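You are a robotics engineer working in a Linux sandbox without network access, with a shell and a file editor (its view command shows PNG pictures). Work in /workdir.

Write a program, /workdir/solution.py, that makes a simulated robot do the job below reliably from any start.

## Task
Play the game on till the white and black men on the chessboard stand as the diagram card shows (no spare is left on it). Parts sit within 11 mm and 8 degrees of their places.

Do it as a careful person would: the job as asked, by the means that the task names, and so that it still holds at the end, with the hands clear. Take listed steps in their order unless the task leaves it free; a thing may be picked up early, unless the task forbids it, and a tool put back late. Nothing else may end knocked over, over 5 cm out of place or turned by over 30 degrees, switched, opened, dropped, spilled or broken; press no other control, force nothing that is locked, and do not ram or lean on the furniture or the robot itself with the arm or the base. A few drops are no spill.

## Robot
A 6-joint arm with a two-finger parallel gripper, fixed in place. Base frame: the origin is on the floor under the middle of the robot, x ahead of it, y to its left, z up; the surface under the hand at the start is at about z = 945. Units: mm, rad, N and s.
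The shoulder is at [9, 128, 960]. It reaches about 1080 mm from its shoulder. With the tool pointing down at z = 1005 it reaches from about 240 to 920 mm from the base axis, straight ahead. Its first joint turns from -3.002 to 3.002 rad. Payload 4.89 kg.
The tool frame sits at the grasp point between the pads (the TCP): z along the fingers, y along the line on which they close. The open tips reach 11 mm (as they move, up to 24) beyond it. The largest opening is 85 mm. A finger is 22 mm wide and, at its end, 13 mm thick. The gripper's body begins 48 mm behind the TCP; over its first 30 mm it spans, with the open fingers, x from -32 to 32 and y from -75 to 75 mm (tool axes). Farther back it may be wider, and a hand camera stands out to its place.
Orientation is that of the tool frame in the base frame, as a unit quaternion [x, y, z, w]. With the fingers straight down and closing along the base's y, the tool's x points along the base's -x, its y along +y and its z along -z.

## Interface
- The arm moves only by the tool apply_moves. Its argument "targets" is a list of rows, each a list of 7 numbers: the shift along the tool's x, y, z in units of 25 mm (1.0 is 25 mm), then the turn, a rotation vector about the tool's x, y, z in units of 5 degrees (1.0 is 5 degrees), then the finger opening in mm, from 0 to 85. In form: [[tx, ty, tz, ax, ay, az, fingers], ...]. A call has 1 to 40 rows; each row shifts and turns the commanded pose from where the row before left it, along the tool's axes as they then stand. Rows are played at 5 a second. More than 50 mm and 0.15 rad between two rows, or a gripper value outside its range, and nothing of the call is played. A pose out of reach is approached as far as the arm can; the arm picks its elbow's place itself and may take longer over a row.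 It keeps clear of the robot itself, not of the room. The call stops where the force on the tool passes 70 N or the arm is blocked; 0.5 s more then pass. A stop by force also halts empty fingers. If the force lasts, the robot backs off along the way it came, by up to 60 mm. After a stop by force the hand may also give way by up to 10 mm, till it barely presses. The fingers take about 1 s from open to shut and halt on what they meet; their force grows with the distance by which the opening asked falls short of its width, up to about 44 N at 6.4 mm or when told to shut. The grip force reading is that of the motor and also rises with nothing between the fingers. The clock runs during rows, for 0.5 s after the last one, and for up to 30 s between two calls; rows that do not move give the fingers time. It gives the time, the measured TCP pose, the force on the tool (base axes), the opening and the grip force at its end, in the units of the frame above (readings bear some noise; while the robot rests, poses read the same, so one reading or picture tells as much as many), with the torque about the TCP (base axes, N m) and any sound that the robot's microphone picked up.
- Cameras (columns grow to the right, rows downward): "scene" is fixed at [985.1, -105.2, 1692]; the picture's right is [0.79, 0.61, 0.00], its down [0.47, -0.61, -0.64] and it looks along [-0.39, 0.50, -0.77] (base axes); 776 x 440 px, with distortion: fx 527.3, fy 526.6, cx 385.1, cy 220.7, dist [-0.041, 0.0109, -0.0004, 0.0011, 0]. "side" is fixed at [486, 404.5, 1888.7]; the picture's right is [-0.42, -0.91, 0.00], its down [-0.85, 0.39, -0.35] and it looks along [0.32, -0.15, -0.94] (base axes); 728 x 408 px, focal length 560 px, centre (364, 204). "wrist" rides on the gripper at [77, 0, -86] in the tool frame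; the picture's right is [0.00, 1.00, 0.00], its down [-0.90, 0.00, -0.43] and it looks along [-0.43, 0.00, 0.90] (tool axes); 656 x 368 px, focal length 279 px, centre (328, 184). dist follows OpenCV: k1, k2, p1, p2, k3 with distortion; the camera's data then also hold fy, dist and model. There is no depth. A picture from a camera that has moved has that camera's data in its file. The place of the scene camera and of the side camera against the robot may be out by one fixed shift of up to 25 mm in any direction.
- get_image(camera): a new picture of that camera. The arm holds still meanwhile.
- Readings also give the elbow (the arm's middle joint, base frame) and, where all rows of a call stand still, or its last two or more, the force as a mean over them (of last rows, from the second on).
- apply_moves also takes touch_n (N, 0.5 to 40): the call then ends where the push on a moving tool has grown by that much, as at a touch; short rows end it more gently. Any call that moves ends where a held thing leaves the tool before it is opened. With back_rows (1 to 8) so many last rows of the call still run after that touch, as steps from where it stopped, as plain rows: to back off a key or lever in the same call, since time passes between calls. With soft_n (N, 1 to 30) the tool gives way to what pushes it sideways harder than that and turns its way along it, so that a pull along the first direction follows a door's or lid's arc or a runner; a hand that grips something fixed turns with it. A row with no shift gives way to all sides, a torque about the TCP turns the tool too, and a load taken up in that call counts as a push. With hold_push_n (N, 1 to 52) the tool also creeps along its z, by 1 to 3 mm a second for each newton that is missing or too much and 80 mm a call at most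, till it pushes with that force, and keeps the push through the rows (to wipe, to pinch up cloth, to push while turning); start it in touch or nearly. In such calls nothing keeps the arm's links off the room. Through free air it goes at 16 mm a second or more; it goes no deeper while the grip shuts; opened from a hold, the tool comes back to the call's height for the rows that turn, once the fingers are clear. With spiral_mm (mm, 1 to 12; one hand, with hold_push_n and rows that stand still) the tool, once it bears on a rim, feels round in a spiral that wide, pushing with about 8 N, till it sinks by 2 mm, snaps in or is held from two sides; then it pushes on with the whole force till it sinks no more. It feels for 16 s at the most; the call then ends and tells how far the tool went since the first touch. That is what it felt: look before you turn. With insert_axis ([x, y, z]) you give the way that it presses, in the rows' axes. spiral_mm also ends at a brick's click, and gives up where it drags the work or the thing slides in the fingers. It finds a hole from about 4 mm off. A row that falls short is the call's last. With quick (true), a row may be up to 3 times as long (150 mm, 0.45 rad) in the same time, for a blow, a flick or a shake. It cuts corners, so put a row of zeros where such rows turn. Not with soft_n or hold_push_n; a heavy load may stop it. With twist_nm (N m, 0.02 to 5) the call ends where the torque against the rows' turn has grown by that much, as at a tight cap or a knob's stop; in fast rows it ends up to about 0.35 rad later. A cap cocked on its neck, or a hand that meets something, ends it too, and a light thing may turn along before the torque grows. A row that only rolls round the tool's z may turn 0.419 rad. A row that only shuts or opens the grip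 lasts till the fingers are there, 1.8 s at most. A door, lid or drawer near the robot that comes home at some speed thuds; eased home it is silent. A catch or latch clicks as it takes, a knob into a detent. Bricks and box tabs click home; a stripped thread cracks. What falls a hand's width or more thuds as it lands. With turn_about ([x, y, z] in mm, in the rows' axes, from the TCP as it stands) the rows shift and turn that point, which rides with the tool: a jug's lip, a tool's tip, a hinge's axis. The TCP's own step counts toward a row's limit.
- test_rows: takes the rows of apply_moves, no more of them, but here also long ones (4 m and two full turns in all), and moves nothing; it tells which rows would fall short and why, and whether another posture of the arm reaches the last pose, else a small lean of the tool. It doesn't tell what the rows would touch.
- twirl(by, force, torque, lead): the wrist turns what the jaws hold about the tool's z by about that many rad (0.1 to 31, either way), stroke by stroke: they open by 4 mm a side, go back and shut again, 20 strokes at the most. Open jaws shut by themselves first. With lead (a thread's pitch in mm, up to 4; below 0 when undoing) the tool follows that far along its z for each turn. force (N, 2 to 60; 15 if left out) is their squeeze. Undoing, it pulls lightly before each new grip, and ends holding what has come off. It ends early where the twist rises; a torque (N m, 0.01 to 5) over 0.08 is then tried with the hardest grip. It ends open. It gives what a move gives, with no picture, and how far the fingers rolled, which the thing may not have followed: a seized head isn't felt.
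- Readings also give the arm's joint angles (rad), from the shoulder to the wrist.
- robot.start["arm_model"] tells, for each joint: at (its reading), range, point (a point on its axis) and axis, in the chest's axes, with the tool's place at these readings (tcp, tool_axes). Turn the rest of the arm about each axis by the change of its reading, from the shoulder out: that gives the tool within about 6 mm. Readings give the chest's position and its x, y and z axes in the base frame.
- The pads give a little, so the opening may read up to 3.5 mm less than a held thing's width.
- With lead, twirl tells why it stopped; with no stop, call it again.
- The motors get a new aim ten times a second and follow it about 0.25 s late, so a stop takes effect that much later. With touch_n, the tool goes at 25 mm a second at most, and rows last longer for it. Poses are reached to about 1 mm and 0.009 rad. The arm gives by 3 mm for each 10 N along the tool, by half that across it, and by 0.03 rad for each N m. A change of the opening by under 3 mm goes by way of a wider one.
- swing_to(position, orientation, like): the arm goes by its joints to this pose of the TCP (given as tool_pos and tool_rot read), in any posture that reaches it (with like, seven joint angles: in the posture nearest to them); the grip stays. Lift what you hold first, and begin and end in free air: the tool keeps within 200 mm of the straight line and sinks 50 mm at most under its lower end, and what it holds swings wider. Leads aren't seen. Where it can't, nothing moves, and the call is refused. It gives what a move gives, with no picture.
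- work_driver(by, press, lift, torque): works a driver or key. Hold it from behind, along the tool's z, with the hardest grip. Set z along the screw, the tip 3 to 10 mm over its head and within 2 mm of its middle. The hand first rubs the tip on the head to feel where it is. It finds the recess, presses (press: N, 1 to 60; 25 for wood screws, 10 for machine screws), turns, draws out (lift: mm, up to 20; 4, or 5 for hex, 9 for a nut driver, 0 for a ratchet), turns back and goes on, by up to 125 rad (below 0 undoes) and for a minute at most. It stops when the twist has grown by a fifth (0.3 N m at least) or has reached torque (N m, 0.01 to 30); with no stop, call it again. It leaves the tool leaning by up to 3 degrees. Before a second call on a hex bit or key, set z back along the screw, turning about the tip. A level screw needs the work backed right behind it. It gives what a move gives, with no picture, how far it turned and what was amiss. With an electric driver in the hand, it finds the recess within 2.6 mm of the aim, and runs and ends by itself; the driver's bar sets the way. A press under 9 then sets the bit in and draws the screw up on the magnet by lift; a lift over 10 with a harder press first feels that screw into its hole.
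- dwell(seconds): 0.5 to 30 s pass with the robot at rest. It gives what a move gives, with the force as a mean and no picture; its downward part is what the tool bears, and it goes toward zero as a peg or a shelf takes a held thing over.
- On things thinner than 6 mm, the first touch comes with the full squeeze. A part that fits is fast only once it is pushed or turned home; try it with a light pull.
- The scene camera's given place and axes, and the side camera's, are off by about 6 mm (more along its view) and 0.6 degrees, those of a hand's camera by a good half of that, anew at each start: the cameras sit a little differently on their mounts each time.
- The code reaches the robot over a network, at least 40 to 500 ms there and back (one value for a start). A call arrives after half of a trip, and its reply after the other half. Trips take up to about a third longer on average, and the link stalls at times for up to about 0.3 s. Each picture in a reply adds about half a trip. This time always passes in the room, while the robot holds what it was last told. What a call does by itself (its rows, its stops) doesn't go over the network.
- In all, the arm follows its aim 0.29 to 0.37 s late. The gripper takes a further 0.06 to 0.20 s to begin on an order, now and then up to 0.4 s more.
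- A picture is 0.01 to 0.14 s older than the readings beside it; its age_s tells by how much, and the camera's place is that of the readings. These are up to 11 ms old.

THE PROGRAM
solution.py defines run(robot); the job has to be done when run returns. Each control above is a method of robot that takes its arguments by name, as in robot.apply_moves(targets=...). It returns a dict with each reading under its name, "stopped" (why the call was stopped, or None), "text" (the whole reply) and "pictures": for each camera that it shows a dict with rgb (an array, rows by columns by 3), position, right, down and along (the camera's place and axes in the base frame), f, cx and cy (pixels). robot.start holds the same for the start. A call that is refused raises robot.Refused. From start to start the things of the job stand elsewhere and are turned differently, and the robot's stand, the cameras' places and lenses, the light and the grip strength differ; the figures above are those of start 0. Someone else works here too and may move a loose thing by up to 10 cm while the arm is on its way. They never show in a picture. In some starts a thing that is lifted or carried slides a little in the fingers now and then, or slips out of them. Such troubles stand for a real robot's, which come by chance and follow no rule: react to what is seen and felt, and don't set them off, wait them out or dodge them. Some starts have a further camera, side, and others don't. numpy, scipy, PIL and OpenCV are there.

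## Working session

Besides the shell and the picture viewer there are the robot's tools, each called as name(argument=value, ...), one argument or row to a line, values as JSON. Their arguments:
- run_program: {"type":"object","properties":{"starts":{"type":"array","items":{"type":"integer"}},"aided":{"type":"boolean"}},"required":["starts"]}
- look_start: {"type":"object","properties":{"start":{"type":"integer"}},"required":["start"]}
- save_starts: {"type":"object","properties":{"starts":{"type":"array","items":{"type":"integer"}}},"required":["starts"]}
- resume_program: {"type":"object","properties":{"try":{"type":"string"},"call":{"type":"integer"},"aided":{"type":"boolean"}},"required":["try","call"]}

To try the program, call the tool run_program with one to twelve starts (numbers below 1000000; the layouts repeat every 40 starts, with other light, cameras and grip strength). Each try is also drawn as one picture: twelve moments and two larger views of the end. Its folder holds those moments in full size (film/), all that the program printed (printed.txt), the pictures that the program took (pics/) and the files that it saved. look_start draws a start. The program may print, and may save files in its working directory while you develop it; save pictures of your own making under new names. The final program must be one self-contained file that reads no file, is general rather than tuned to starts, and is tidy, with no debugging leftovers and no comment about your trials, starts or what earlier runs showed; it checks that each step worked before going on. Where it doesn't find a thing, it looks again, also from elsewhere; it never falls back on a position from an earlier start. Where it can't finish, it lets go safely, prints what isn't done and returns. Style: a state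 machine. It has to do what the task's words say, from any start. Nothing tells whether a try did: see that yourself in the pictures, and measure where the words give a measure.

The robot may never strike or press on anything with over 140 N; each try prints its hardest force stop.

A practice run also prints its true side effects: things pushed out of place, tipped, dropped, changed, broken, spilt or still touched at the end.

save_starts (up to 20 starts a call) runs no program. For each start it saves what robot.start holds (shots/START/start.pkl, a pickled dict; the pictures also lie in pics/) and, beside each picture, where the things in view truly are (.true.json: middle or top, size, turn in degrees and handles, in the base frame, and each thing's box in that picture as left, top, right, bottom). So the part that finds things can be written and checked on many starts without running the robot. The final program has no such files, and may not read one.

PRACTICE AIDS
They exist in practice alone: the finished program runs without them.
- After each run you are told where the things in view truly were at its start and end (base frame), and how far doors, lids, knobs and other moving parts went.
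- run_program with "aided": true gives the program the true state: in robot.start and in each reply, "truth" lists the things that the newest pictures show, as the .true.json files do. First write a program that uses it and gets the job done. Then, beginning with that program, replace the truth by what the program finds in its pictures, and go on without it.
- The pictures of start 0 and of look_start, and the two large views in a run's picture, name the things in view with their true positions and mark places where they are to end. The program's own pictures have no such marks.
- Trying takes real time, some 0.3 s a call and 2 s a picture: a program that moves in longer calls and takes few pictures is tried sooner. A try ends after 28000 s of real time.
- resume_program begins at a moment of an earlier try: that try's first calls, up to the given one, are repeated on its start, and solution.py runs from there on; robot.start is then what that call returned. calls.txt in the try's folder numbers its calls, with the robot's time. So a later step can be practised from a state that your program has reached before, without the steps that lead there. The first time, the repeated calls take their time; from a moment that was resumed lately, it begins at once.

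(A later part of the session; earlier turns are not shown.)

View /workdir/v/ov.png

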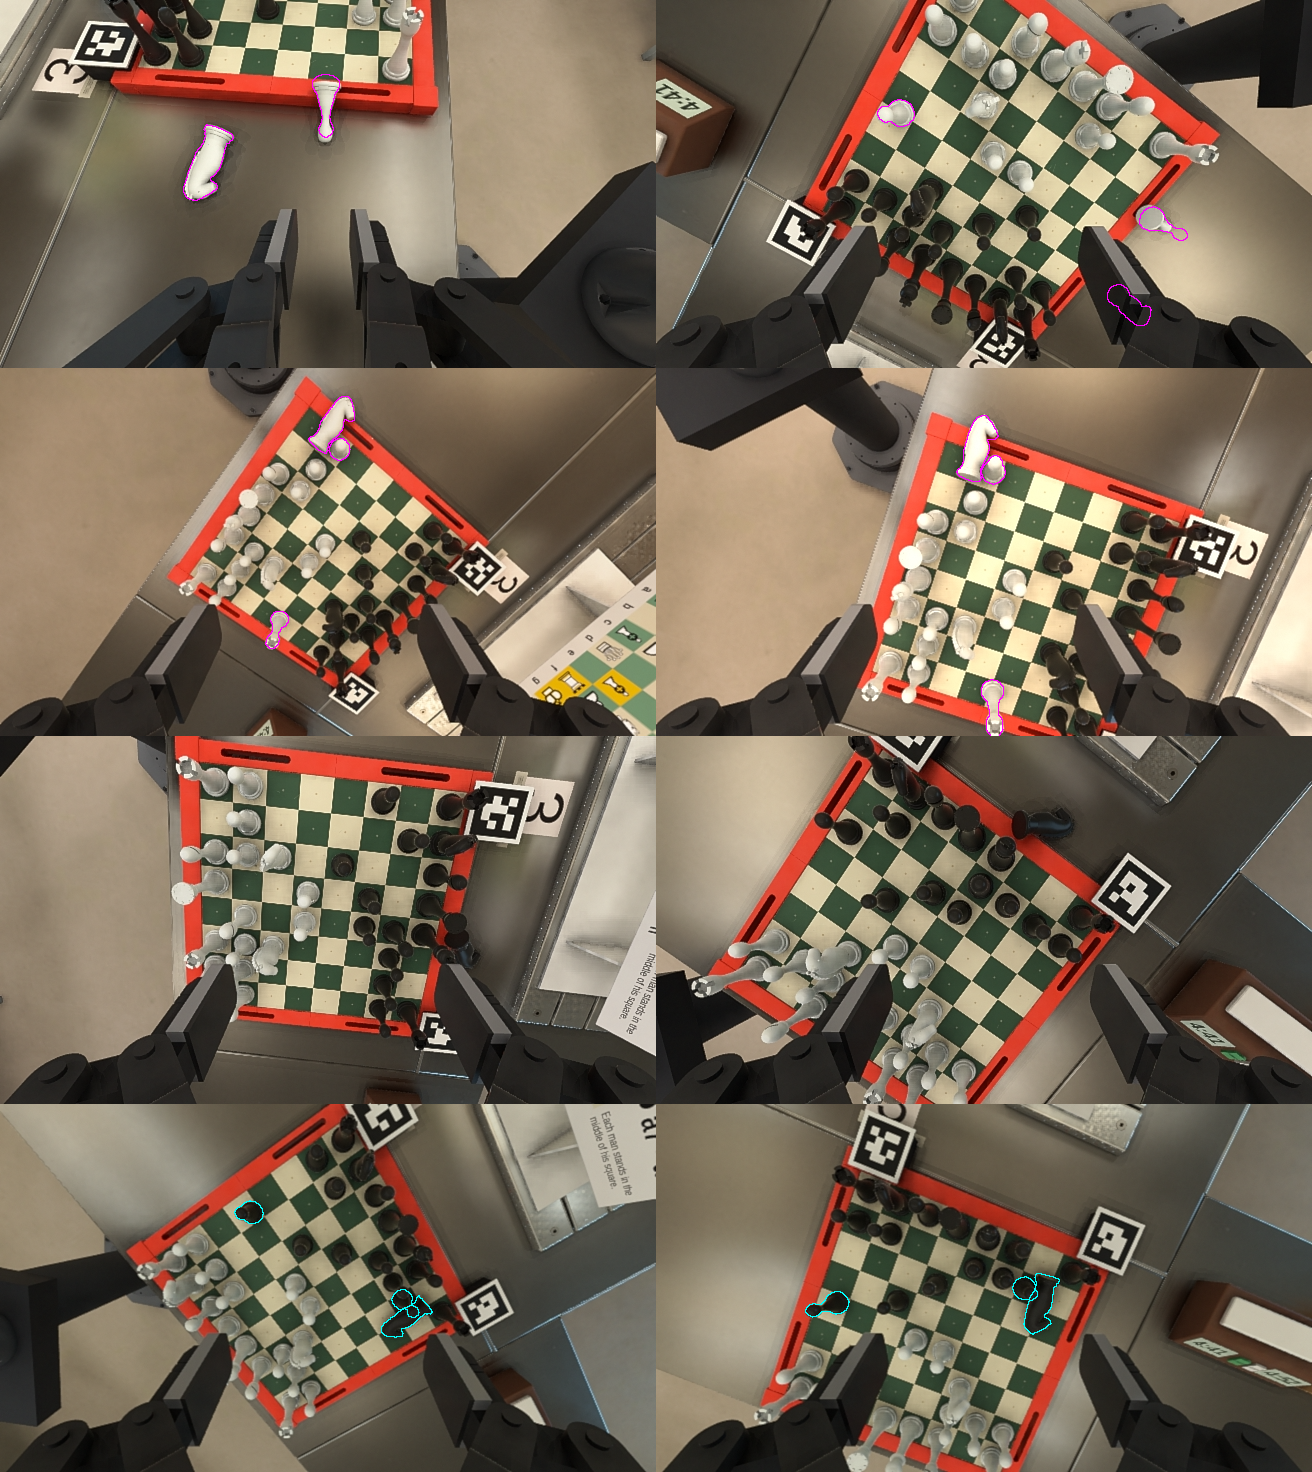

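```bash
cd /workdir && wc -l parts/*.py && cat parts/p00_head.py parts/p10_camera.py parts/p20_men.py parts/p30_arm.py
```

```text
   29 parts/p00_head.py
  228 parts/p10_camera.py
   89 parts/p20_men.py
  159 parts/p30_arm.py
   46 parts/p40_board.py
  155 parts/p50_card.py
  262 parts/p60_see.py
  239 parts/p70_plan.py
  306 parts/p80_job.py
 1513 total
import heapq
import itertools
from collections import Counter
from dataclasses import dataclass

import cv2
import numpy as np
from PIL import Image, ImageDraw, ImageFont
from scipy.ndimage import gaussian_filter
from scipy.optimize import least_squares, linear_sum_assignment
from scipy.spatial import cKDTree
from scipy.spatial.transform import Rotation


COLOURS = ("white", "black")
UP = np.array([0.0, 0.0, 1.0])
SQUARE = 39.05          # side of a square of the board, mm
RIM = 22.0              # width of the board's red rim, mm
BOARD_THICKNESS = 18.0  # height of the board's face above the table, mm
CARD_SQUARE = 30.5      # side of a square of the diagram, mm
SAFE_HEIGHT = 120.0     # the hand travels at least this far above the board, mm
IN_PLACE = 5.0          # a man this near the middle of his square is left there, mm
# Outermost points of the fingers, the body and the camera, in the tool frame.
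HAND_CORNERS = np.array([(x, side * y, z) for side in (1, -1) for x, y, z in [
    (11, 14, 25), (-11, 14, 25), (11, 56, 12), (-11, 56, 12), (14, 76, -33), (-14, 76, -33),
    (100, 25, -72), (100, 25, -125), (-68, 25, -78), (-68, 25, -125)]], float)
HALF_TURN = np.diag([-1.0, -1.0, 1.0, 1.0])


# ---------------------------------------------------------------- geometry

def unit(v):
    return np.asarray(v, float) / np.linalg.norm(v)


def frame(rotation, origin):
    """The 4 x 4 matrix of a frame with these axes (columns) and this origin."""
    pose = np.eye(4)
    pose[:3, :3], pose[:3, 3] = rotation, origin
    return pose


def turn(axis, degrees):
    return Rotation.from_euler(axis, degrees, degrees=True).as_matrix()


def nudge(six):
    """A frame from a shift (mm) and a rotation vector (rad)."""
    return frame(Rotation.from_rotvec(six[3:]).as_matrix(), six[:3])


def carry(pose, points):
    return np.asarray(points, float) @ pose[:3, :3].T + pose[:3, 3]


def angle_between(a, b):
    """The turn, in rad, that takes one frame's axes to the other's."""
    return Rotation.from_matrix(a[:3, :3].T @ b[:3, :3]).magnitude()


def warp(homography, points):
    points = np.asarray(points, float)
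    out = points @ homography[:, :2].T + homography[:, 2]
    return out[..., :2] / out[..., 2:]


def sample(image, points):
    """Bilinear samples at pixel places (..., 2); the border is repeated."""
    points = np.asarray(points, np.float32)
    flat = points.reshape(-1, 2)
    padded = np.zeros((-(-len(flat) // 1024) * 1024, 2), np.float32)
    padded[:len(flat)] = flat
    out = cv2.remap(image, padded.reshape(-1, 1024, 2), None, cv2.INTER_LINEAR,
                    borderMode=cv2.BORDER_REPLICATE)
    return out.reshape(len(padded), -1)[:len(flat)].reshape(points.shape[:-1] + image.shape[2:])


class View:
    """A picture without lens distortion, and the pose of its camera."""

    def __init__(self, picture):
        self.lens = np.array([[picture["f"], 0, picture["cx"] - 0.5],
                              [0, picture.get("fy", picture["f"]), picture["cy"] - 0.5],
                              [0, 0, 1.0]])
        rgb = np.ascontiguousarray(picture["rgb"])
        if picture.get("dist") is not None:
            rgb = cv2.undistort(rgb, self.lens, np.asarray(picture["dist"], float))
        self.rgb = rgb.astype(np.float32)
        self.size = np.array(rgb.shape[1::-1])
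        axes = np.column_stack([picture[k] for k in ("right", "down", "along")])
        self.given = frame(Rotation.from_matrix(axes).as_matrix(), picture["position"])
        self.pose = self.given.copy()

    def project(self, points, pose=None):
        pose = self.pose if pose is None else pose
        local = (np.asarray(points, float) - pose[:3, 3]) @ pose[:3, :3]
        return (local[..., :2] / np.maximum(local[..., 2:], 1.0) * self.lens[[0, 1], [0, 1]]
                + self.lens[:2, 2])

    def rays(self, pixels):
        flat = (np.asarray(pixels, float) - self.lens[:2, 2]) / self.lens[[0, 1], [0, 1]]
        return flat @ self.pose[:3, :2].T + self.pose[:3, 2]

    def on_level(self, pixels, height):
        """Where these pixels' rays meet the level plane at this height."""
        rays = self.rays(pixels)
        reach = (height - self.pose[2, 3]) / np.minimum(rays[..., 2:], -1e-3)
        return self.pose[:3, 3] + rays * reach

    def holds(self, pixels, margin=0):
        return np.all((pixels >= margin) & (pixels <= self.size - 1 - margin), axis=-1)


# ---------------------------------------------------------------- chequered grids

def find_crossings(view, sigma=1.4):
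    """Pixels where four squares meet, clearest first, and the brightness curvature at each."""
    level = cv2.GaussianBlur(view.rgb[..., 0], (0, 0), sigma)
    gy, gx = np.gradient(level)
    (gxy, gxx), gyy = np.gradient(gx), np.gradient(gy, axis=0)
    saddle = np.sqrt(np.maximum(gxy ** 2 - gxx * gyy, 0)) * sigma ** 2 / (level + 15)
    rows, cols = np.nonzero((saddle == cv2.dilate(saddle, np.ones((5, 5)))) & (saddle > 0.03))
    points = np.column_stack([cols, rows]).astype(float)
    start, slopes = points.copy(), np.dstack([gx, gy, gxx, gxy, gyy])
    if len(points) == 0:
        return points, np.zeros((0, 2, 2))
    for _ in range(4):
        x, y, xx, xy, yy = sample(slopes, points).T
        det = np.minimum(xx * yy - xy ** 2, -1e-6)
        points -= np.clip(np.column_stack([yy * x - xy * y, xx * y - xy * x]) / det[:, None], -1, 1)
    around = np.arange(16) * np.pi / 8
    ring = sample(level, points[:, None] + 2.2 * sigma * np.column_stack([np.cos(around), np.sin(around)]))
    even = (ring[:, :8] + ring[:, 8:]).std(axis=1)
    odd = np.sqrt(((ring[:, :8] - ring[:, 8:]) ** 2).mean(axis=1))
    good = ((odd < 0.35 * even) & (np.abs(xx + yy) < 0.7 * np.hypot(xx - yy, 2 * xy))
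            & (np.abs(points - start).max(axis=1) < 1.6) & view.holds(points, 5))
    order = [k for k in np.argsort(-saddle[rows, cols]) if good[k]]
    return points[order], np.column_stack([xx, xy, xy, yy]).reshape(-1, 2, 2)[order]


def grow_lattice(points, bends, seed):
    """The crossings on one chequered lattice with the seed, as {(i, j): index}."""
    offsets = points - points[seed]
    lengths = np.linalg.norm(offsets, axis=1)
    opposite = (np.einsum("kab,ab->k", bends, bends[seed]) < 0) & (lengths > 6)
    (falling, rising), axes = np.linalg.eigh(bends[seed])
    steps = []
    for side in (1, -1):
        edge = unit(axes @ [np.sqrt(rising), side * np.sqrt(-falling)])
        inline = np.nonzero(opposite & (np.abs(offsets @ edge) > 0.96 * lengths))[0]
        if len(inline) == 0:
            return {}
        steps.append(offsets[inline[np.argmin(lengths[inline])]])
    if np.linalg.det(steps) < 0:
        steps.reverse()
    if np.linalg.det(steps) < 30:
        return {}
    mapping = np.vstack([np.column_stack([*steps, points[seed]]), [0, 0, 1]])
    polarity = np.sign(steps[0] @ bends[seed] @ steps[1])
    tree, nodes = cKDTree(points), {(0, 0): seed}
    for reach in (1, 1, 1, 1, 2, 2, 2, 3):
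        near = np.array(sorted({(i + a, j + b) for i, j in nodes
                                for a in range(-reach, reach + 1) for b in range(-reach, reach + 1)}))
        found = tree.query(np.nan_to_num(warp(mapping, near)))[1]
        miss = np.linalg.norm(warp(np.linalg.inv(mapping), points[found]) - near, axis=1)
        local = warp(mapping, near[:, None] + 0.1 * np.eye(2)) - warp(mapping, near[:, None])
        bend = local @ bends[found] @ local.transpose(0, 2, 1)
        cross = bend[:, 0, 1] * polarity * (1 - 2 * (near.sum(axis=1) % 2))
        hit = (miss < (0.16 if len(nodes) < 8 else 0.08)) & (cross > 0.4 * np.linalg.norm(bend, axis=(1, 2)))
        nodes = {tuple(node): k for node, k in zip(near[hit], found[hit])}
        grid = np.column_stack([near[hit], np.ones(hit.sum())])
        if len(nodes) < 4 or np.linalg.matrix_rank(grid) < 3:
            return {}
        mapping = np.vstack([np.linalg.lstsq(grid, points[found[hit]], rcond=None)[0].T, [0, 0, 1]])
        if len(nodes) >= 8:
            fitted = cv2.findHomography(near[hit].astype(float), points[found[hit]])[0]
            mapping = mapping if fitted is None else fitted
        if abs(np.linalg.det(mapping)) < 1e-6:
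            return {}
    return nodes


def log_colour(rgb):
    """Brightness and two colour differences (green - red, green - blue), on a log scale."""
    r, g, b = np.moveaxis(np.log(np.asarray(rgb, np.float32) + 12), -1, 0)
    return np.stack([g, g - r, g - b], axis=-1)


class Grid:
    """An 8 x 8 green and cream pattern in a picture. The mapping takes squares to pixels."""

    def __init__(self, view, nodes, pixels, dark, light):
        self.view, self.nodes, self.pixels, self.dark, self.light = view, nodes, pixels, dark, light
        self.mapping = cv2.findHomography(nodes, pixels)[0]

    def turned(self):
        """The same pattern, counted from its next corner."""
        nodes = np.column_stack([self.nodes[:, 1], 8 - self.nodes[:, 0]])
        return Grid(self.view, nodes, self.pixels, self.dark, self.light)

    def pose(self, square):
        """The frame at the pattern's middle, its z toward the camera."""
        points = np.column_stack([(self.nodes - 4) * square, np.zeros(len(self.nodes))])
        _, rvec, tvec = cv2.solvePnP(points, self.pixels, self.view.lens, None, flags=cv2.SOLVEPNP_IPPE)
        rvec, tvec = cv2.solvePnPRefineLM(points, self.pixels, self.view.lens, None, rvec, tvec)
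        return self.view.pose @ nudge(np.concatenate([tvec.ravel(), rvec.ravel()]))


def frame_lattice(view, nodes, pixels):
    """The Grid, with a dark first square, to which these crossings belong, or None."""
    mapping = cv2.findHomography(nodes, pixels)[0]
    if mapping is None or np.ptp(nodes, axis=0).min() < 2:
        return None
    colours = log_colour(view.rgb)
    corners = np.array([[1, 1], [-1, -1], [1, -1], [-1, 1]]) * 0.17
    beside = sample(colours, warp(mapping, nodes[:, None] + corners))
    parity = np.floor(nodes[:, None] + corners).sum(axis=-1) % 2
    tones = [np.median(beside[parity == k], axis=0) for k in (0, 1)]
    dark = int(tones[1][0] < tones[0][0])
    if tones[dark][1] - tones[1 - dark][1] < 0.1:
        return None
    low = np.median(nodes, axis=0).astype(int) - 8
    cells = np.dstack(np.mgrid[:16, :16]) + low
    within = np.dstack(np.meshgrid(*[np.linspace(0.1, 0.9, 7)] * 2)).reshape(-1, 2)
    spots = warp(mapping, cells[:, :, None] + within)
    expected = np.array(tones)[cells.sum(axis=-1) % 2][:, :, None]
    seen, inside = sample(colours, spots), view.holds(spots)
    alike = (np.linalg.norm((seen - expected) / [0.4, 0.1, 0.1], axis=-1) < 1.2) & inside
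    red = (seen[..., 1] < tones[1 - dark][1] - 0.6) & inside
    weight = np.where(cells.sum(axis=-1) % 2 == dark, 1.0, 0.4)
    merit = weight * np.minimum(alike.mean(axis=-1) + 0.1 * (~inside).mean(axis=-1), 0.3) - red.mean(axis=-1)
    totals = np.lib.stride_tricks.sliding_window_view(merit, (8, 8)).sum(axis=(2, 3))
    first = low + np.unravel_index(np.argmax(totals), totals.shape)
    nodes = nodes - first
    inner = np.all((nodes >= 1) & (nodes <= 7), axis=1)
    if inner.sum() < 9:
        return None
    grid = Grid(view, nodes[inner][:, ::-1].copy(), pixels[inner], tones[dark], tones[1 - dark])
    if grid.mapping is None:
        return None
    return grid if first.sum() % 2 == dark else grid.turned()


def find_grids(view):
    """All green and cream chequered patterns in a picture, the best seen first."""
    points, bends = find_crossings(view)
    lattices = [grow_lattice(points, bends, seed) for seed in range(min(len(points), 80))]
    grids, used = [], set()
    for nodes in sorted(lattices, key=len, reverse=True):
        if len(nodes) >= 9 and used.isdisjoint(nodes.values()):
            grid = frame_lattice(view, np.array(list(nodes), float), points[list(nodes.values())])
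            if grid is not None:
                grids.append(grid)
                used.update(nodes.values())
    return grids


# ---------------------------------------------------------------- the men's shapes

def turned_shape(foot, outline):
    rings = [(0, foot), (4, foot), (5, foot - 2), (8, foot - 2), (9, foot - 4)] + outline
    return [(z, r, r, r) for z, r in rings]


# Level rings from the foot up: height, reach to the front, to the back and to each side (mm).
RINGS = {
    "pawn": turned_shape(14.7, [(20, 8), (30, 5.3), (38, 4), (43, 4.2), (49, 7), (53, 7.5), (57, 6), (60, 2)]),
    "rook": turned_shape(15, [(20, 8.3), (30, 6.6), (40, 5.4), (53, 5.5), (59, 9), (71, 9)]),
    "bishop": turned_shape(15, [(20, 8.2), (30, 6), (40, 4.6), (53, 4.7), (57, 6.5), (64, 7.8), (69, 8),
                                (75, 6), (79, 1.5)]),
    "queen": turned_shape(16, [(20, 9.3), (30, 7.2), (45, 5.1), (65, 4.8), (69, 7), (75, 8), (82, 10.8),
                               (86, 10.8)]),
    "king": turned_shape(16, [(20, 9.2), (30, 7), (42, 5.6), (59, 5.8), (64.5, 9), (68, 7.2), (75, 8.8),
                              (80, 8.8), (85, 3.5), (89, 2.5), (92, 4.5), (97, 2)]),
    "knight": turned_shape(15, []) + [(18, 12, 11.5, 9), (28, 14, 15, 8), (38, 14.5, 15, 7.5), (45, 12, 15, 7),
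                                      (51, 8, 15, 6.5), (54, 18, 15, 6.5), (58, 20, 14.5, 6.5),
                                      (65, 15, 14, 6.5), (71, 9, 12, 5.5), (76, 2, 5, 4)],
}
HEIGHT = {kind: rings[-1][0] for kind, rings in RINGS.items()}


def ring_points(rings, count=14):
    z, front, back, side = np.array(rings, float).T[..., None]
    around = np.arange(count) * 2 * np.pi / count
    x = (front - back) / 2 + (front + back) / 2 * np.cos(around)
    return np.dstack([x, side * np.sin(around), z + 0 * around])


MESH = {kind: ring_points(rings) for kind, rings in RINGS.items()}


def skin_points(rings):
    """Points all over a man, about 3 mm apart."""
    table = np.array(rings, float)
    levels = np.unique(np.concatenate([table[:, 0], np.arange(0, table[-1, 0], 4.0)]))
    fine = np.column_stack([np.interp(levels, table[:, 0], column) for column in table.T])
    lids = [(z, f * k, b * k, s * k) for z, f, b, s in table[[0, -1]] for k in (0.3, 0.65)]
    return ring_points(np.vstack([fine, lids]), 20).reshape(-1, 3)


SKIN = {kind: skin_points(rings) for kind, rings in RINGS.items()}


def resting_poses(kind):
    """The ways a man may rest on level ground: standing, or lying with his head in any direction."""
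    z, _, _, side = np.array(RINGS[kind], float).T
    dip = np.degrees(np.arctan(np.min((side[1] - side[5:]) / (z[5:] - z[1]))))
    poses = [np.eye(4)]
    for roll, heading in itertools.product((90, -90) if kind == "knight" else (90,), range(0, 360, 20)):
        axes = turn("z", heading) @ turn("y", 90 + dip) @ turn("z", roll)
        poses.append(frame(axes, [0, 0, -(SKIN[kind] @ axes[2]).min()]))
    return poses


def tip_reach(opening):
    """How far the fingertips reach beyond the TCP at this opening."""
    return np.sqrt(57.5 ** 2 - (opening / 2 - 5.7) ** 2) - 33.0


def hand_parts(narrow, wide):
    """Boxes round the hand, open between two widths: half width in x, span in y, reach along z."""
    inner, outer, tip = narrow / 2, wide / 2, tip_reach(narrow)
    return np.array([(11, inner, outer + 13.5, tip), (14, inner, min(outer + 36, 76), tip - 33.5),
                     (20, inner, outer + 14, tip - 40), (14, inner, min(outer + 47, 76), tip - 66),
                     (32, 0, 45, -47), (45, 0, 76, -70), (100, 0, 25, -72)])


def hand_clearance(points, narrow, wide):
    """Least distance from points (tool frame) to the space that the hand sweeps, coming along its z."""
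    parts = hand_parts(narrow, wide)
    x, y, z = np.abs(points[..., 0, None]), np.abs(points[..., 1, None]), points[..., 2, None]
    gaps = np.stack([x - parts[:, 0], np.maximum(parts[:, 1] - y, y - parts[:, 2]), z - parts[:, 3]])
    distance = np.linalg.norm(np.maximum(gaps, 0), axis=0) + np.minimum(gaps.max(axis=0), 0)
    return distance.min(axis=(-1, -2), initial=50.0)


def finger_mask(view, seat):
    """The pixels of a picture of the hand's camera that the fingers may hide."""
    mask = np.zeros(view.rgb.shape[:2], np.uint8)
    eye = np.linalg.inv(view.tool) @ view.given @ seat
    for (half, inner, outer, reach), side in itertools.product(hand_parts(view.gap, view.gap)[:4], (1, -1)):
        corners = list(itertools.product((-half, half), (side * inner, side * outer), (reach, -65)))
        cv2.fillConvexPoly(mask, cv2.convexHull(view.project(corners, eye).astype(np.int32)), 1)
    return cv2.dilate(mask, np.ones((9, 9))) > 0


# ---------------------------------------------------------------- the arm

class Kinematics:
    """The arm's chain, to tell beforehand which poses it reaches in its present posture."""

    def __init__(self, start):
        model = start["arm_model"]
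        self.chest = frame(np.array(start["chest axes"], float).T, start["chest position"])
        self.at, self.limits = np.array(model["at"]), np.array(model["range"])
        self.moving = np.nonzero(np.ptp(self.limits, axis=1) > 0)[0]
        self.points, self.axes = np.array(model["point"]), np.array(model["axis"])
        self.cross = [np.cross(np.eye(3), axis) for axis in self.axes]
        self.tool = frame(np.array(model["tool_axes"], float).T, model["tcp"])

    def forward(self, angles):
        """The tool's pose, and a point on each joint's axis and its direction."""
        pose, points, axes = self.chest, [], []
        for k in self.moving:
            points.append(carry(pose, self.points[k]))
            axes.append(pose[:3, :3] @ self.axes[k])
            angle, cross = angles[k] - self.at[k], self.cross[k]
            rotation = np.eye(3) + np.sin(angle) * cross + (1 - np.cos(angle)) * cross @ cross
            pose = pose @ frame(rotation, self.points[k] - rotation @ self.points[k])
        return pose @ self.tool, np.array(points), np.array(axes)

    def solve(self, goal):
        """Joint angles for the pose, well inside their ranges, or None."""
        angles = self.at.copy()
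        low, high = self.limits[self.moving].T + np.array([[0.25], [-0.25]])
        roll_range, low[-1], high[-1] = high[-1], -np.inf, np.inf
        for _ in range(40):
            pose, points, axes = self.forward(angles)
            shift = goal[:3, 3] - pose[:3, 3]
            twist = cv2.Rodrigues(goal[:3, :3] @ pose[:3, :3].T)[0].ravel()
            error = np.concatenate([shift, 200 * twist])
            if np.linalg.norm(error) < 0.5:
                angles[-1] = (angles[-1] + np.pi) % (2 * np.pi) - np.pi
                return angles if abs(angles[-1]) < roll_range else None
            slopes = np.hstack([np.cross(axes, pose[:3, 3] - points), 200 * axes]).T
            step = np.linalg.solve(slopes.T @ slopes + 25 * np.eye(len(axes)), slopes.T @ error)
            step *= min(1.0, 0.5 / np.abs(step).max())
            moved = np.clip(angles[self.moving] + step, low, high)
            if np.abs(moved - angles[self.moving]).max() < 1e-4:
                break
            angles[self.moving] = moved
        return None

    def within_reach(self, pose, pivot, most=40):
        """The pose, leant back toward the robot about the pivot as little as reach demands, or None."""
        level_axis = unit(np.cross([pivot[0], pivot[1], 0], UP))
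        for lean in range(0, most + 1, 2):
            rotation = Rotation.from_rotvec(level_axis * np.radians(lean)).as_matrix()
            leant = frame(rotation, pivot - rotation @ pivot) @ pose
            if self.solve(leant) is not None:
                return leant
        return None


class Setback(Exception):
    """A step did not go as planned."""


class Arm:
    """Moves the tool through poses in the base frame and keeps the newest readings."""

    def __init__(self, robot):
        self.robot, self.chain = robot, Kinematics(robot.start)
        self.note(robot.start)
        self.aim, self.opening = self.pose.copy(), min(self.gap, 85.0)

    def note(self, reply):
        self.pose = frame(Rotation.from_quat(reply["tool_rot"]).as_matrix(), reply["tool_pos"])
        self.gap, self.angles = reply["finger_gap"], np.array(reply["joint angles"])
        self.stopped = reply["stopped"]

    def play(self, poses, **options):
        """One row for each pose. True if the tool came to the last."""
        for first in range(0, len(poses), 40):
            track = [self.aim] + poses[first:first + 40]
            steps = [np.linalg.inv(a) @ b for a, b in zip(track, track[1:])]
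            rows = [[*step[:3, 3] / 25, *Rotation.from_matrix(step[:3, :3]).as_rotvec(degrees=True) / 5,
                     self.opening] for step in steps]
            self.note(self.robot.apply_moves(targets=np.array(rows).tolist(), **options))
            if self.stopped or not is_near(self.pose, track[-1], 6, 0.04):
                self.resume_from(track)
                return False
            self.aim = track[-1].copy()
            self.aim[:3, 3] += 0.15 * (self.pose - self.aim)[:3, 3]
        return True

    def resume_from(self, track):
        """After a stop the commanded pose lies on the track, or else where the tool is."""
        fine = [pose for a, b in zip(track, track[1:]) for pose in between(a, b, 0.3, 0.01)]
        nearest = min(fine, key=lambda pose: np.linalg.norm((pose - self.pose)[:3, 3]))
        self.aim = nearest if is_near(nearest, self.pose, 2.5, 0.015) else self.pose.copy()

    def glide(self, goal, step=30, **options):
        """Straight to the goal, `step` mm a row. True if it got there."""
        return self.play(between(self.aim, goal, step, 0.1), **options)

    def travel(self, goal, floor):
        """To the goal by the joints, with the hand kept above the height `floor` on the way."""
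        end = self.chain.solve(goal)
        if end is None:
            raise Setback("a pose is out of reach")
        count = 2 + int(np.abs(end - self.angles).max() / 0.1)
        floor = min(floor, lowest_point(self.aim), lowest_point(goal))
        track = [self.aim]
        for share in np.arange(1, count) / count:
            pose = self.chain.forward(self.angles + share * (end - self.angles))[0]
            pose[2, 3] += max(0.0, floor - lowest_point(pose))
            track += between(track[-1], pose, 45, 0.14)
        if not self.play(track[1:] + between(track[-1], goal, 20, 0.07) + [goal]):
            raise Setback(f"the arm was held up on its way ({self.stopped})")

    def back_off(self, floor):
        """Draw the hand back along its own z till it is above this height."""
        far = (floor - lowest_point(self.aim)) / -self.aim[2, 2]
        if far > 1:
            goal = self.aim @ nudge([0, 0, -far, 0, 0, 0])
            leant = self.chain.within_reach(goal, carry(goal, [0, 0, tip_reach(self.gap)]))
            self.glide(goal if leant is None else leant, 15)

    def set_fingers(self, opening):
        self.opening = float(opening)
        self.play([self.aim] * 3)

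    def view(self, camera="wrist"):
        view = View(self.robot.get_image(camera=camera)["pictures"][camera])
        view.tool, view.gap = self.pose.copy(), self.gap
        return view


def is_near(a, b, mm, rad):
    return np.linalg.norm((a - b)[:3, 3]) < mm and angle_between(a, b) < rad


def between(start, goal, mm, rad):
    """Poses in even steps of at most that size, ending on the goal."""
    twist = Rotation.from_matrix(start[:3, :3].T @ goal[:3, :3]).as_rotvec()
    shift = (goal - start)[:3, 3]
    count = max(1, int(np.ceil(max(np.linalg.norm(shift) / mm, np.linalg.norm(twist) / rad))))
    return [frame(start[:3, :3] @ cv2.Rodrigues(twist * share)[0], start[:3, 3] + shift * share)
            for share in np.arange(1, count + 1) / count]


def lowest_point(pose):
    return carry(pose, HAND_CORNERS)[:, 2].min()


def hand_axes(heading, pitch=0.0, roll=0.0):
    """Tool axes, fingers down, with the hand's camera looking toward the heading (degrees)."""
    return turn("z", heading) @ np.diag([-1.0, 1.0, -1.0]) @ turn("y", pitch) @ turn("x", roll)


def bearing(vector):
    return np.degrees(np.arctan2(vector[1], vector[0]))
```

```bash
cd /workdir && cat parts/p60_see.py
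```

```text
# ---------------------------------------------------------------- seeing the men

TONE_LOW, TONE_STEP, TONE_BINS = np.array([-2.8, -1.6, -0.6]), np.array([0.1, 0.04, 0.025]), (36, 60, 48)


def middle_of(square):
    return np.array([square[0] - 3.5, square[1] - 3.5, 0.0]) * SQUARE


def beyond_rim(points):
    """How far outside the board's rim these points are; below 0 over the board."""
    return np.abs(points[..., :2]).max(axis=-1) - 4 * SQUARE - RIM


def ground_level(points):
    return np.where(beyond_rim(points) > 0, -BOARD_THICKNESS, 0.0)


def ground_places(extent, step):
    """A grid of places on the board and on the table round it."""
    steps = np.arange(-extent, extent + 1, step)
    places = np.column_stack([*map(np.ravel, np.meshgrid(steps, steps))])
    return np.column_stack([places, ground_level(places)])


BOARD_EDGE = np.array([turn("z", side) @ [along, 4 * SQUARE + RIM, depth] for side in (0, 90, 180, 270)
                       for along in np.linspace(-1, 1, 70) * (4 * SQUARE + RIM) for depth in (-1, -10)])


class Man:
    """A chessman: his pose in the board's frame, and the square that he belongs on for now."""

    def __init__(self, colour, kind, square):
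        self.colour, self.kind, self.square = colour, kind, square
        self.pose = frame(np.eye(3), middle_of(square or (0, 0)))

    def __str__(self):
        return f"the {self.colour} {self.kind}" + (f" for {square_name(self.square)}" if self.square else "")

    @property
    def foot(self):
        return self.pose[:3, 3]

    @property
    def upright(self):
        return self.pose[2, 2] > 0.9

    def skin(self):
        return carry(self.pose, SKIN[self.kind])

    def in_place(self):
        if self.square is None:
            return beyond_rim(self.skin()).min() > 0
        return self.upright and np.linalg.norm(self.foot - middle_of(self.square)) < IN_PLACE


def silhouette(view, kind, pose):
    """Rows and columns of the pixels that a man covers."""
    rings = view.project(carry(pose, MESH[kind]))
    low = np.clip(rings.min(axis=(0, 1)), 0, view.size).astype(int)
    high = np.clip(rings.max(axis=(0, 1)) + 2, 0, view.size).astype(int)
    canvas = np.zeros((high - low)[::-1], np.uint8)
    if canvas.size:
        rings = np.round((rings - low) * 8).astype(np.int32)
        for pair in np.concatenate([rings[1:], rings[:-1]], axis=1):
            cv2.fillConvexPoly(canvas, cv2.convexHull(pair), 1, cv2.LINE_4, 3)
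    rows, cols = np.nonzero(canvas)
    return rows + low[1], cols + low[0]


class Sight:
    """A picture of the hand's camera, and for each pixel how much more like a man than the ground it is."""

    def __init__(self, view, board):
        self.view, self.clear = board.adopt(view), ~finger_mask(view, board.seat)
        pixels = np.dstack(np.meshgrid(*map(np.arange, view.size)))
        self.clear &= view.holds(pixels, 1)
        spots = view.on_level(pixels, 0)[..., :2]
        outside = beyond_rim(spots)
        self.ground = np.select([outside > 0, outside > -RIM], [3, 2], np.floor(spots / SQUARE).sum(axis=-1) % 2)
        self.tones = log_colour(cv2.GaussianBlur(view.rgb, (0, 0), 0.6))
        self.evidence = {}

    def cover(self, men):
        """How many of these men lie on each pixel."""
        count = np.zeros(self.clear.shape, np.uint8)
        for man in men:
            count[silhouette(self.view, man.kind, man.pose)] += 1
        return count

    def tone_bins(self, men):
        """Each pixel's colour, taken against that of the cream squares, as the number of a bin."""
        cream = (self.ground == 1) & self.clear & (self.cover(men) == 0)
        tones = self.tones - np.median(self.tones[cream if cream.any() else self.clear], axis=0)
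        bins = ((tones - TONE_LOW) / TONE_STEP).astype(int)
        return np.ravel_multi_index(np.moveaxis(bins, -1, 0), TONE_BINS, mode="clip")

    def weigh(self, palette, men):
        white, black, *grounds = palette[:, self.tone_bins(men)]
        ground = sum(odds * cv2.GaussianBlur((self.ground == k).astype(np.float32), (0, 0), 1.0)
                     for k, odds in enumerate(grounds))
        whole = white + black + ground
        for colour, odds in zip(COLOURS, (white, black)):
            self.evidence[colour] = ((2 * odds - whole) / (whole + 2e-6) * self.clear).astype(np.float32)
        return self


def learn_palette(sights, men):
    """How often each colour occurs on white men, black men, dark squares, light squares, rim and table."""
    counts = np.zeros((6, np.prod(TONE_BINS)))
    for sight in sights:
        white, black = ((sight.cover([man for man in men if man.colour == colour]) > 0).astype(np.uint8)
                        for colour in COLOURS)
        bare = cv2.dilate(white | black, np.ones((3, 3))) == 0
        masks = [cv2.erode(own & ~other, np.ones((4, 4))) > 0 for own, other in ((white, black), (black, white))]
        bins = sight.tone_bins(men)
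        for row, mask in zip(counts, masks + [bare & (sight.ground == k) for k in range(4)]):
            row += np.bincount(bins[mask & sight.clear], minlength=len(row))
    smooth = gaussian_filter(counts.reshape(6, *TONE_BINS), (0, 1, 1, 1)).reshape(6, -1)
    return (smooth / np.maximum(smooth.sum(axis=1, keepdims=True), 1)).astype(np.float32)


def find_clutter(sights, men):
    """The places round the board where the pictures do not show bare table, apart from the men's."""
    places = ground_places(424, 8)
    apart = cKDTree(np.vstack([man.skin()[:, :2] for man in men])).query(places[:, :2])[0] > 20
    places = places[apart & (beyond_rim(places) > 14)]
    seen = rough = np.zeros(len(places), bool)
    for sight in sights:
        pixels = sight.view.project(places)
        table = sight.clear & (sight.ground == 3) & (sight.cover(men) == 0)
        edges = np.hypot(*np.gradient(cv2.GaussianBlur(sight.tones[..., 0], (0, 0), 1.5)))
        shown = sight.view.holds(pixels, 3) & (sample(cv2.erode(table.astype(np.uint8), np.ones((15, 15))), pixels) > 0)
        seen, rough = seen | shown, rough | shown & (sample(cv2.dilate(edges, np.ones((5, 5))), pixels) > 0.05)
    return places[rough | ~seen]


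class Survey:
    """Fits the men to a set of pictures. Each man is judged on the pixels that no other covers."""

    def __init__(self, sights, men):
        self.sights, self.covers, self.drawn = sights, [sight.cover([]) for sight in sights], {}
        for man in men:
            self.enter(man)

    def enter(self, man):
        self.drawn[man] = [silhouette(sight.view, man.kind, man.pose) for sight in self.sights]
        for cover, pixels in zip(self.covers, self.drawn[man]):
            cover[pixels] += 1

    def withdraw(self, man):
        for cover, pixels in zip(self.covers, self.drawn.pop(man, [])):
            cover[pixels] -= 1

    def support(self, man):
        """Mean evidence on his own pixels (-1 to 1), and their area on him, in mm2 a picture."""
        total, count, shown = 0.0, 0, 0.0
        for sight, cover, pixels in zip(self.sights, self.covers, self.drawn[man]):
            own = (cover[pixels] == 1) & sight.clear[pixels]
            total, count = total + sight.evidence[man.colour][pixels][own].sum(), count + own.sum()
            depth = (man.foot - sight.view.pose[:3, 3]) @ sight.view.pose[:3, 2]
            shown += own.sum() * (depth / sight.view.lens[0, 0]) ** 2
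        return total / max(count, 1), shown / len(self.sights)

    def unexplained(self, colour):
        return [sight.evidence[colour] * (cover == 0) for sight, cover in zip(self.sights, self.covers)]

    def best_shift(self, maps, kind, pose, reach):
        """The pose, shifted on the board by up to `reach`, that covers the most evidence; and that sum."""
        steps = np.linspace(-reach, reach, 25)
        shifts = np.column_stack([*map(np.ravel, np.meshgrid(steps, steps)), np.zeros(625)])
        middle, totals = carry(pose, [0, 0, 0.4 * HEIGHT[kind]]), -0.3 * (shifts ** 2).sum(axis=1)
        for sight, evidence in zip(self.sights, maps):
            rows, cols = silhouette(sight.view, kind, pose)
            if len(rows) < 30:
                continue
            moved = sight.view.project(middle + shifts) - sight.view.project(middle)
            pad = int(np.abs(moved).max()) + 2
            stencil = np.zeros((np.ptp(rows) + 1, np.ptp(cols) + 1), np.float32)
            stencil[rows - rows.min(), cols - cols.min()] = 1
            window = cv2.getRectSubPix(evidence, tuple(np.add(stencil.shape[::-1], 2 * pad)),
                                       ((cols.min() + cols.max()) / 2, (rows.min() + rows.max()) / 2))
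            totals += sample(cv2.matchTemplate(window, stencil, cv2.TM_CCORR), moved + pad)
        return frame(pose[:3, :3], pose[:3, 3] + shifts[np.argmax(totals)]), totals.max()

    def fit(self, man, reach, turns=(0,)):
        """Shift him, and turn him about the vertical, to where the pictures show him best."""
        self.withdraw(man)
        maps = self.unexplained(man.colour)
        middle = carry(man.pose, [0, 0, 0.4 * HEIGHT[man.kind]])
        spins = [frame(turn("z", angle), middle - turn("z", angle) @ middle) for angle in turns]
        fits = [self.best_shift(maps, man.kind, spin @ man.pose, reach) for spin in spins]
        man.pose = max(fits, key=lambda fit: fit[1])[0]
        self.enter(man)

    def settle(self, man, reach):
        """Fit a man from a rough place, whichever way he faces. True if the pictures bear him out."""
        if not man.upright:
            self.fit(man, reach, range(-15, 16, 5))
        else:
            self.fit(man, reach, range(0, 360, 20) if man.kind == "knight" else (0,))
        self.fit(man, 3, (0,) if man.upright and man.kind != "knight" else range(-12, 13, 3))
        support, shown = self.support(man)
        return support > 0.5 and shown > 100

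    def search(self, man, extent):
        """Look for a man, standing or lying, among what no other explains. Gives his merit, 0 if not found."""
        self.withdraw(man)
        maps, places, guesses = self.unexplained(man.colour), ground_places(extent, 6), []
        core = np.outer(np.linspace(0.05, 0.85, 6) * HEIGHT[man.kind], UP)
        for attitude in resting_poses(man.kind):
            points = places[:, None] + carry(attitude, core)
            scores = sum(sample(evidence, sight.view.project(points)).sum(axis=1)
                         for sight, evidence in zip(self.sights, maps))
            for _ in range(3):
                best = np.argmax(scores)
                guesses.append((scores[best], frame(np.eye(3), places[best]) @ attitude))
                scores[np.linalg.norm(places - places[best], axis=1) < 40] = -np.inf
        guesses.sort(key=lambda guess: -guess[0])
        standing = [pose for _, pose in guesses if pose[2, 2] > 0.9]
        lying = [pose for _, pose in guesses if pose[2, 2] < 0.9]
        merit, best = 0.0, man.pose
        for man.pose in standing + lying[:8]:
            if self.settle(man, 9) and self.merit(man, maps) > merit:
                merit, best = self.merit(man, maps), man.pose
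        self.withdraw(man)
        man.pose = best
        if merit:
            self.enter(man)
        return merit

    def merit(self, man, maps):
        """The evidence that he covers, less what goes on beyond his outline."""
        total = 0.0
        for evidence, pixels in zip(maps, self.drawn[man]):
            inside = np.zeros(evidence.shape, np.uint8)
            inside[pixels] = 1
            fringe = cv2.dilate(inside, np.ones((11, 11))) > inside
            total += evidence[pixels].sum() - np.maximum(evidence[fringe], 0).sum()
        return total

    def doubted(self, men):
        """Those of the men who should be well seen, and are not."""
        verdicts = {man: self.support(man) for man in men}
        return [man for man, (support, shown) in verdicts.items() if support < 0.15 and shown > 450]

    def find_spare(self, colour):
        """A man of this colour who is on the board beside those known, or None."""
        merits = {}
        for kind in RINGS if self.strays(colour) > 0.5 else []:
            spare = Man(colour, kind, None)
            merits[spare] = self.search(spare, 150)
            self.withdraw(spare)
        return max(merits, key=merits.get) if any(merits.values()) else None

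    def strays(self, colour):
        """The share of the pictures in which something of this colour is on the board unexplained."""
        blobs = [cv2.erode(((evidence > 0.5) & (sight.ground < 2)).astype(np.uint8), np.ones((9, 9))).sum()
                 for sight, evidence in zip(self.sights, self.unexplained(colour))]
        return np.mean(np.array(blobs) > 25)
```

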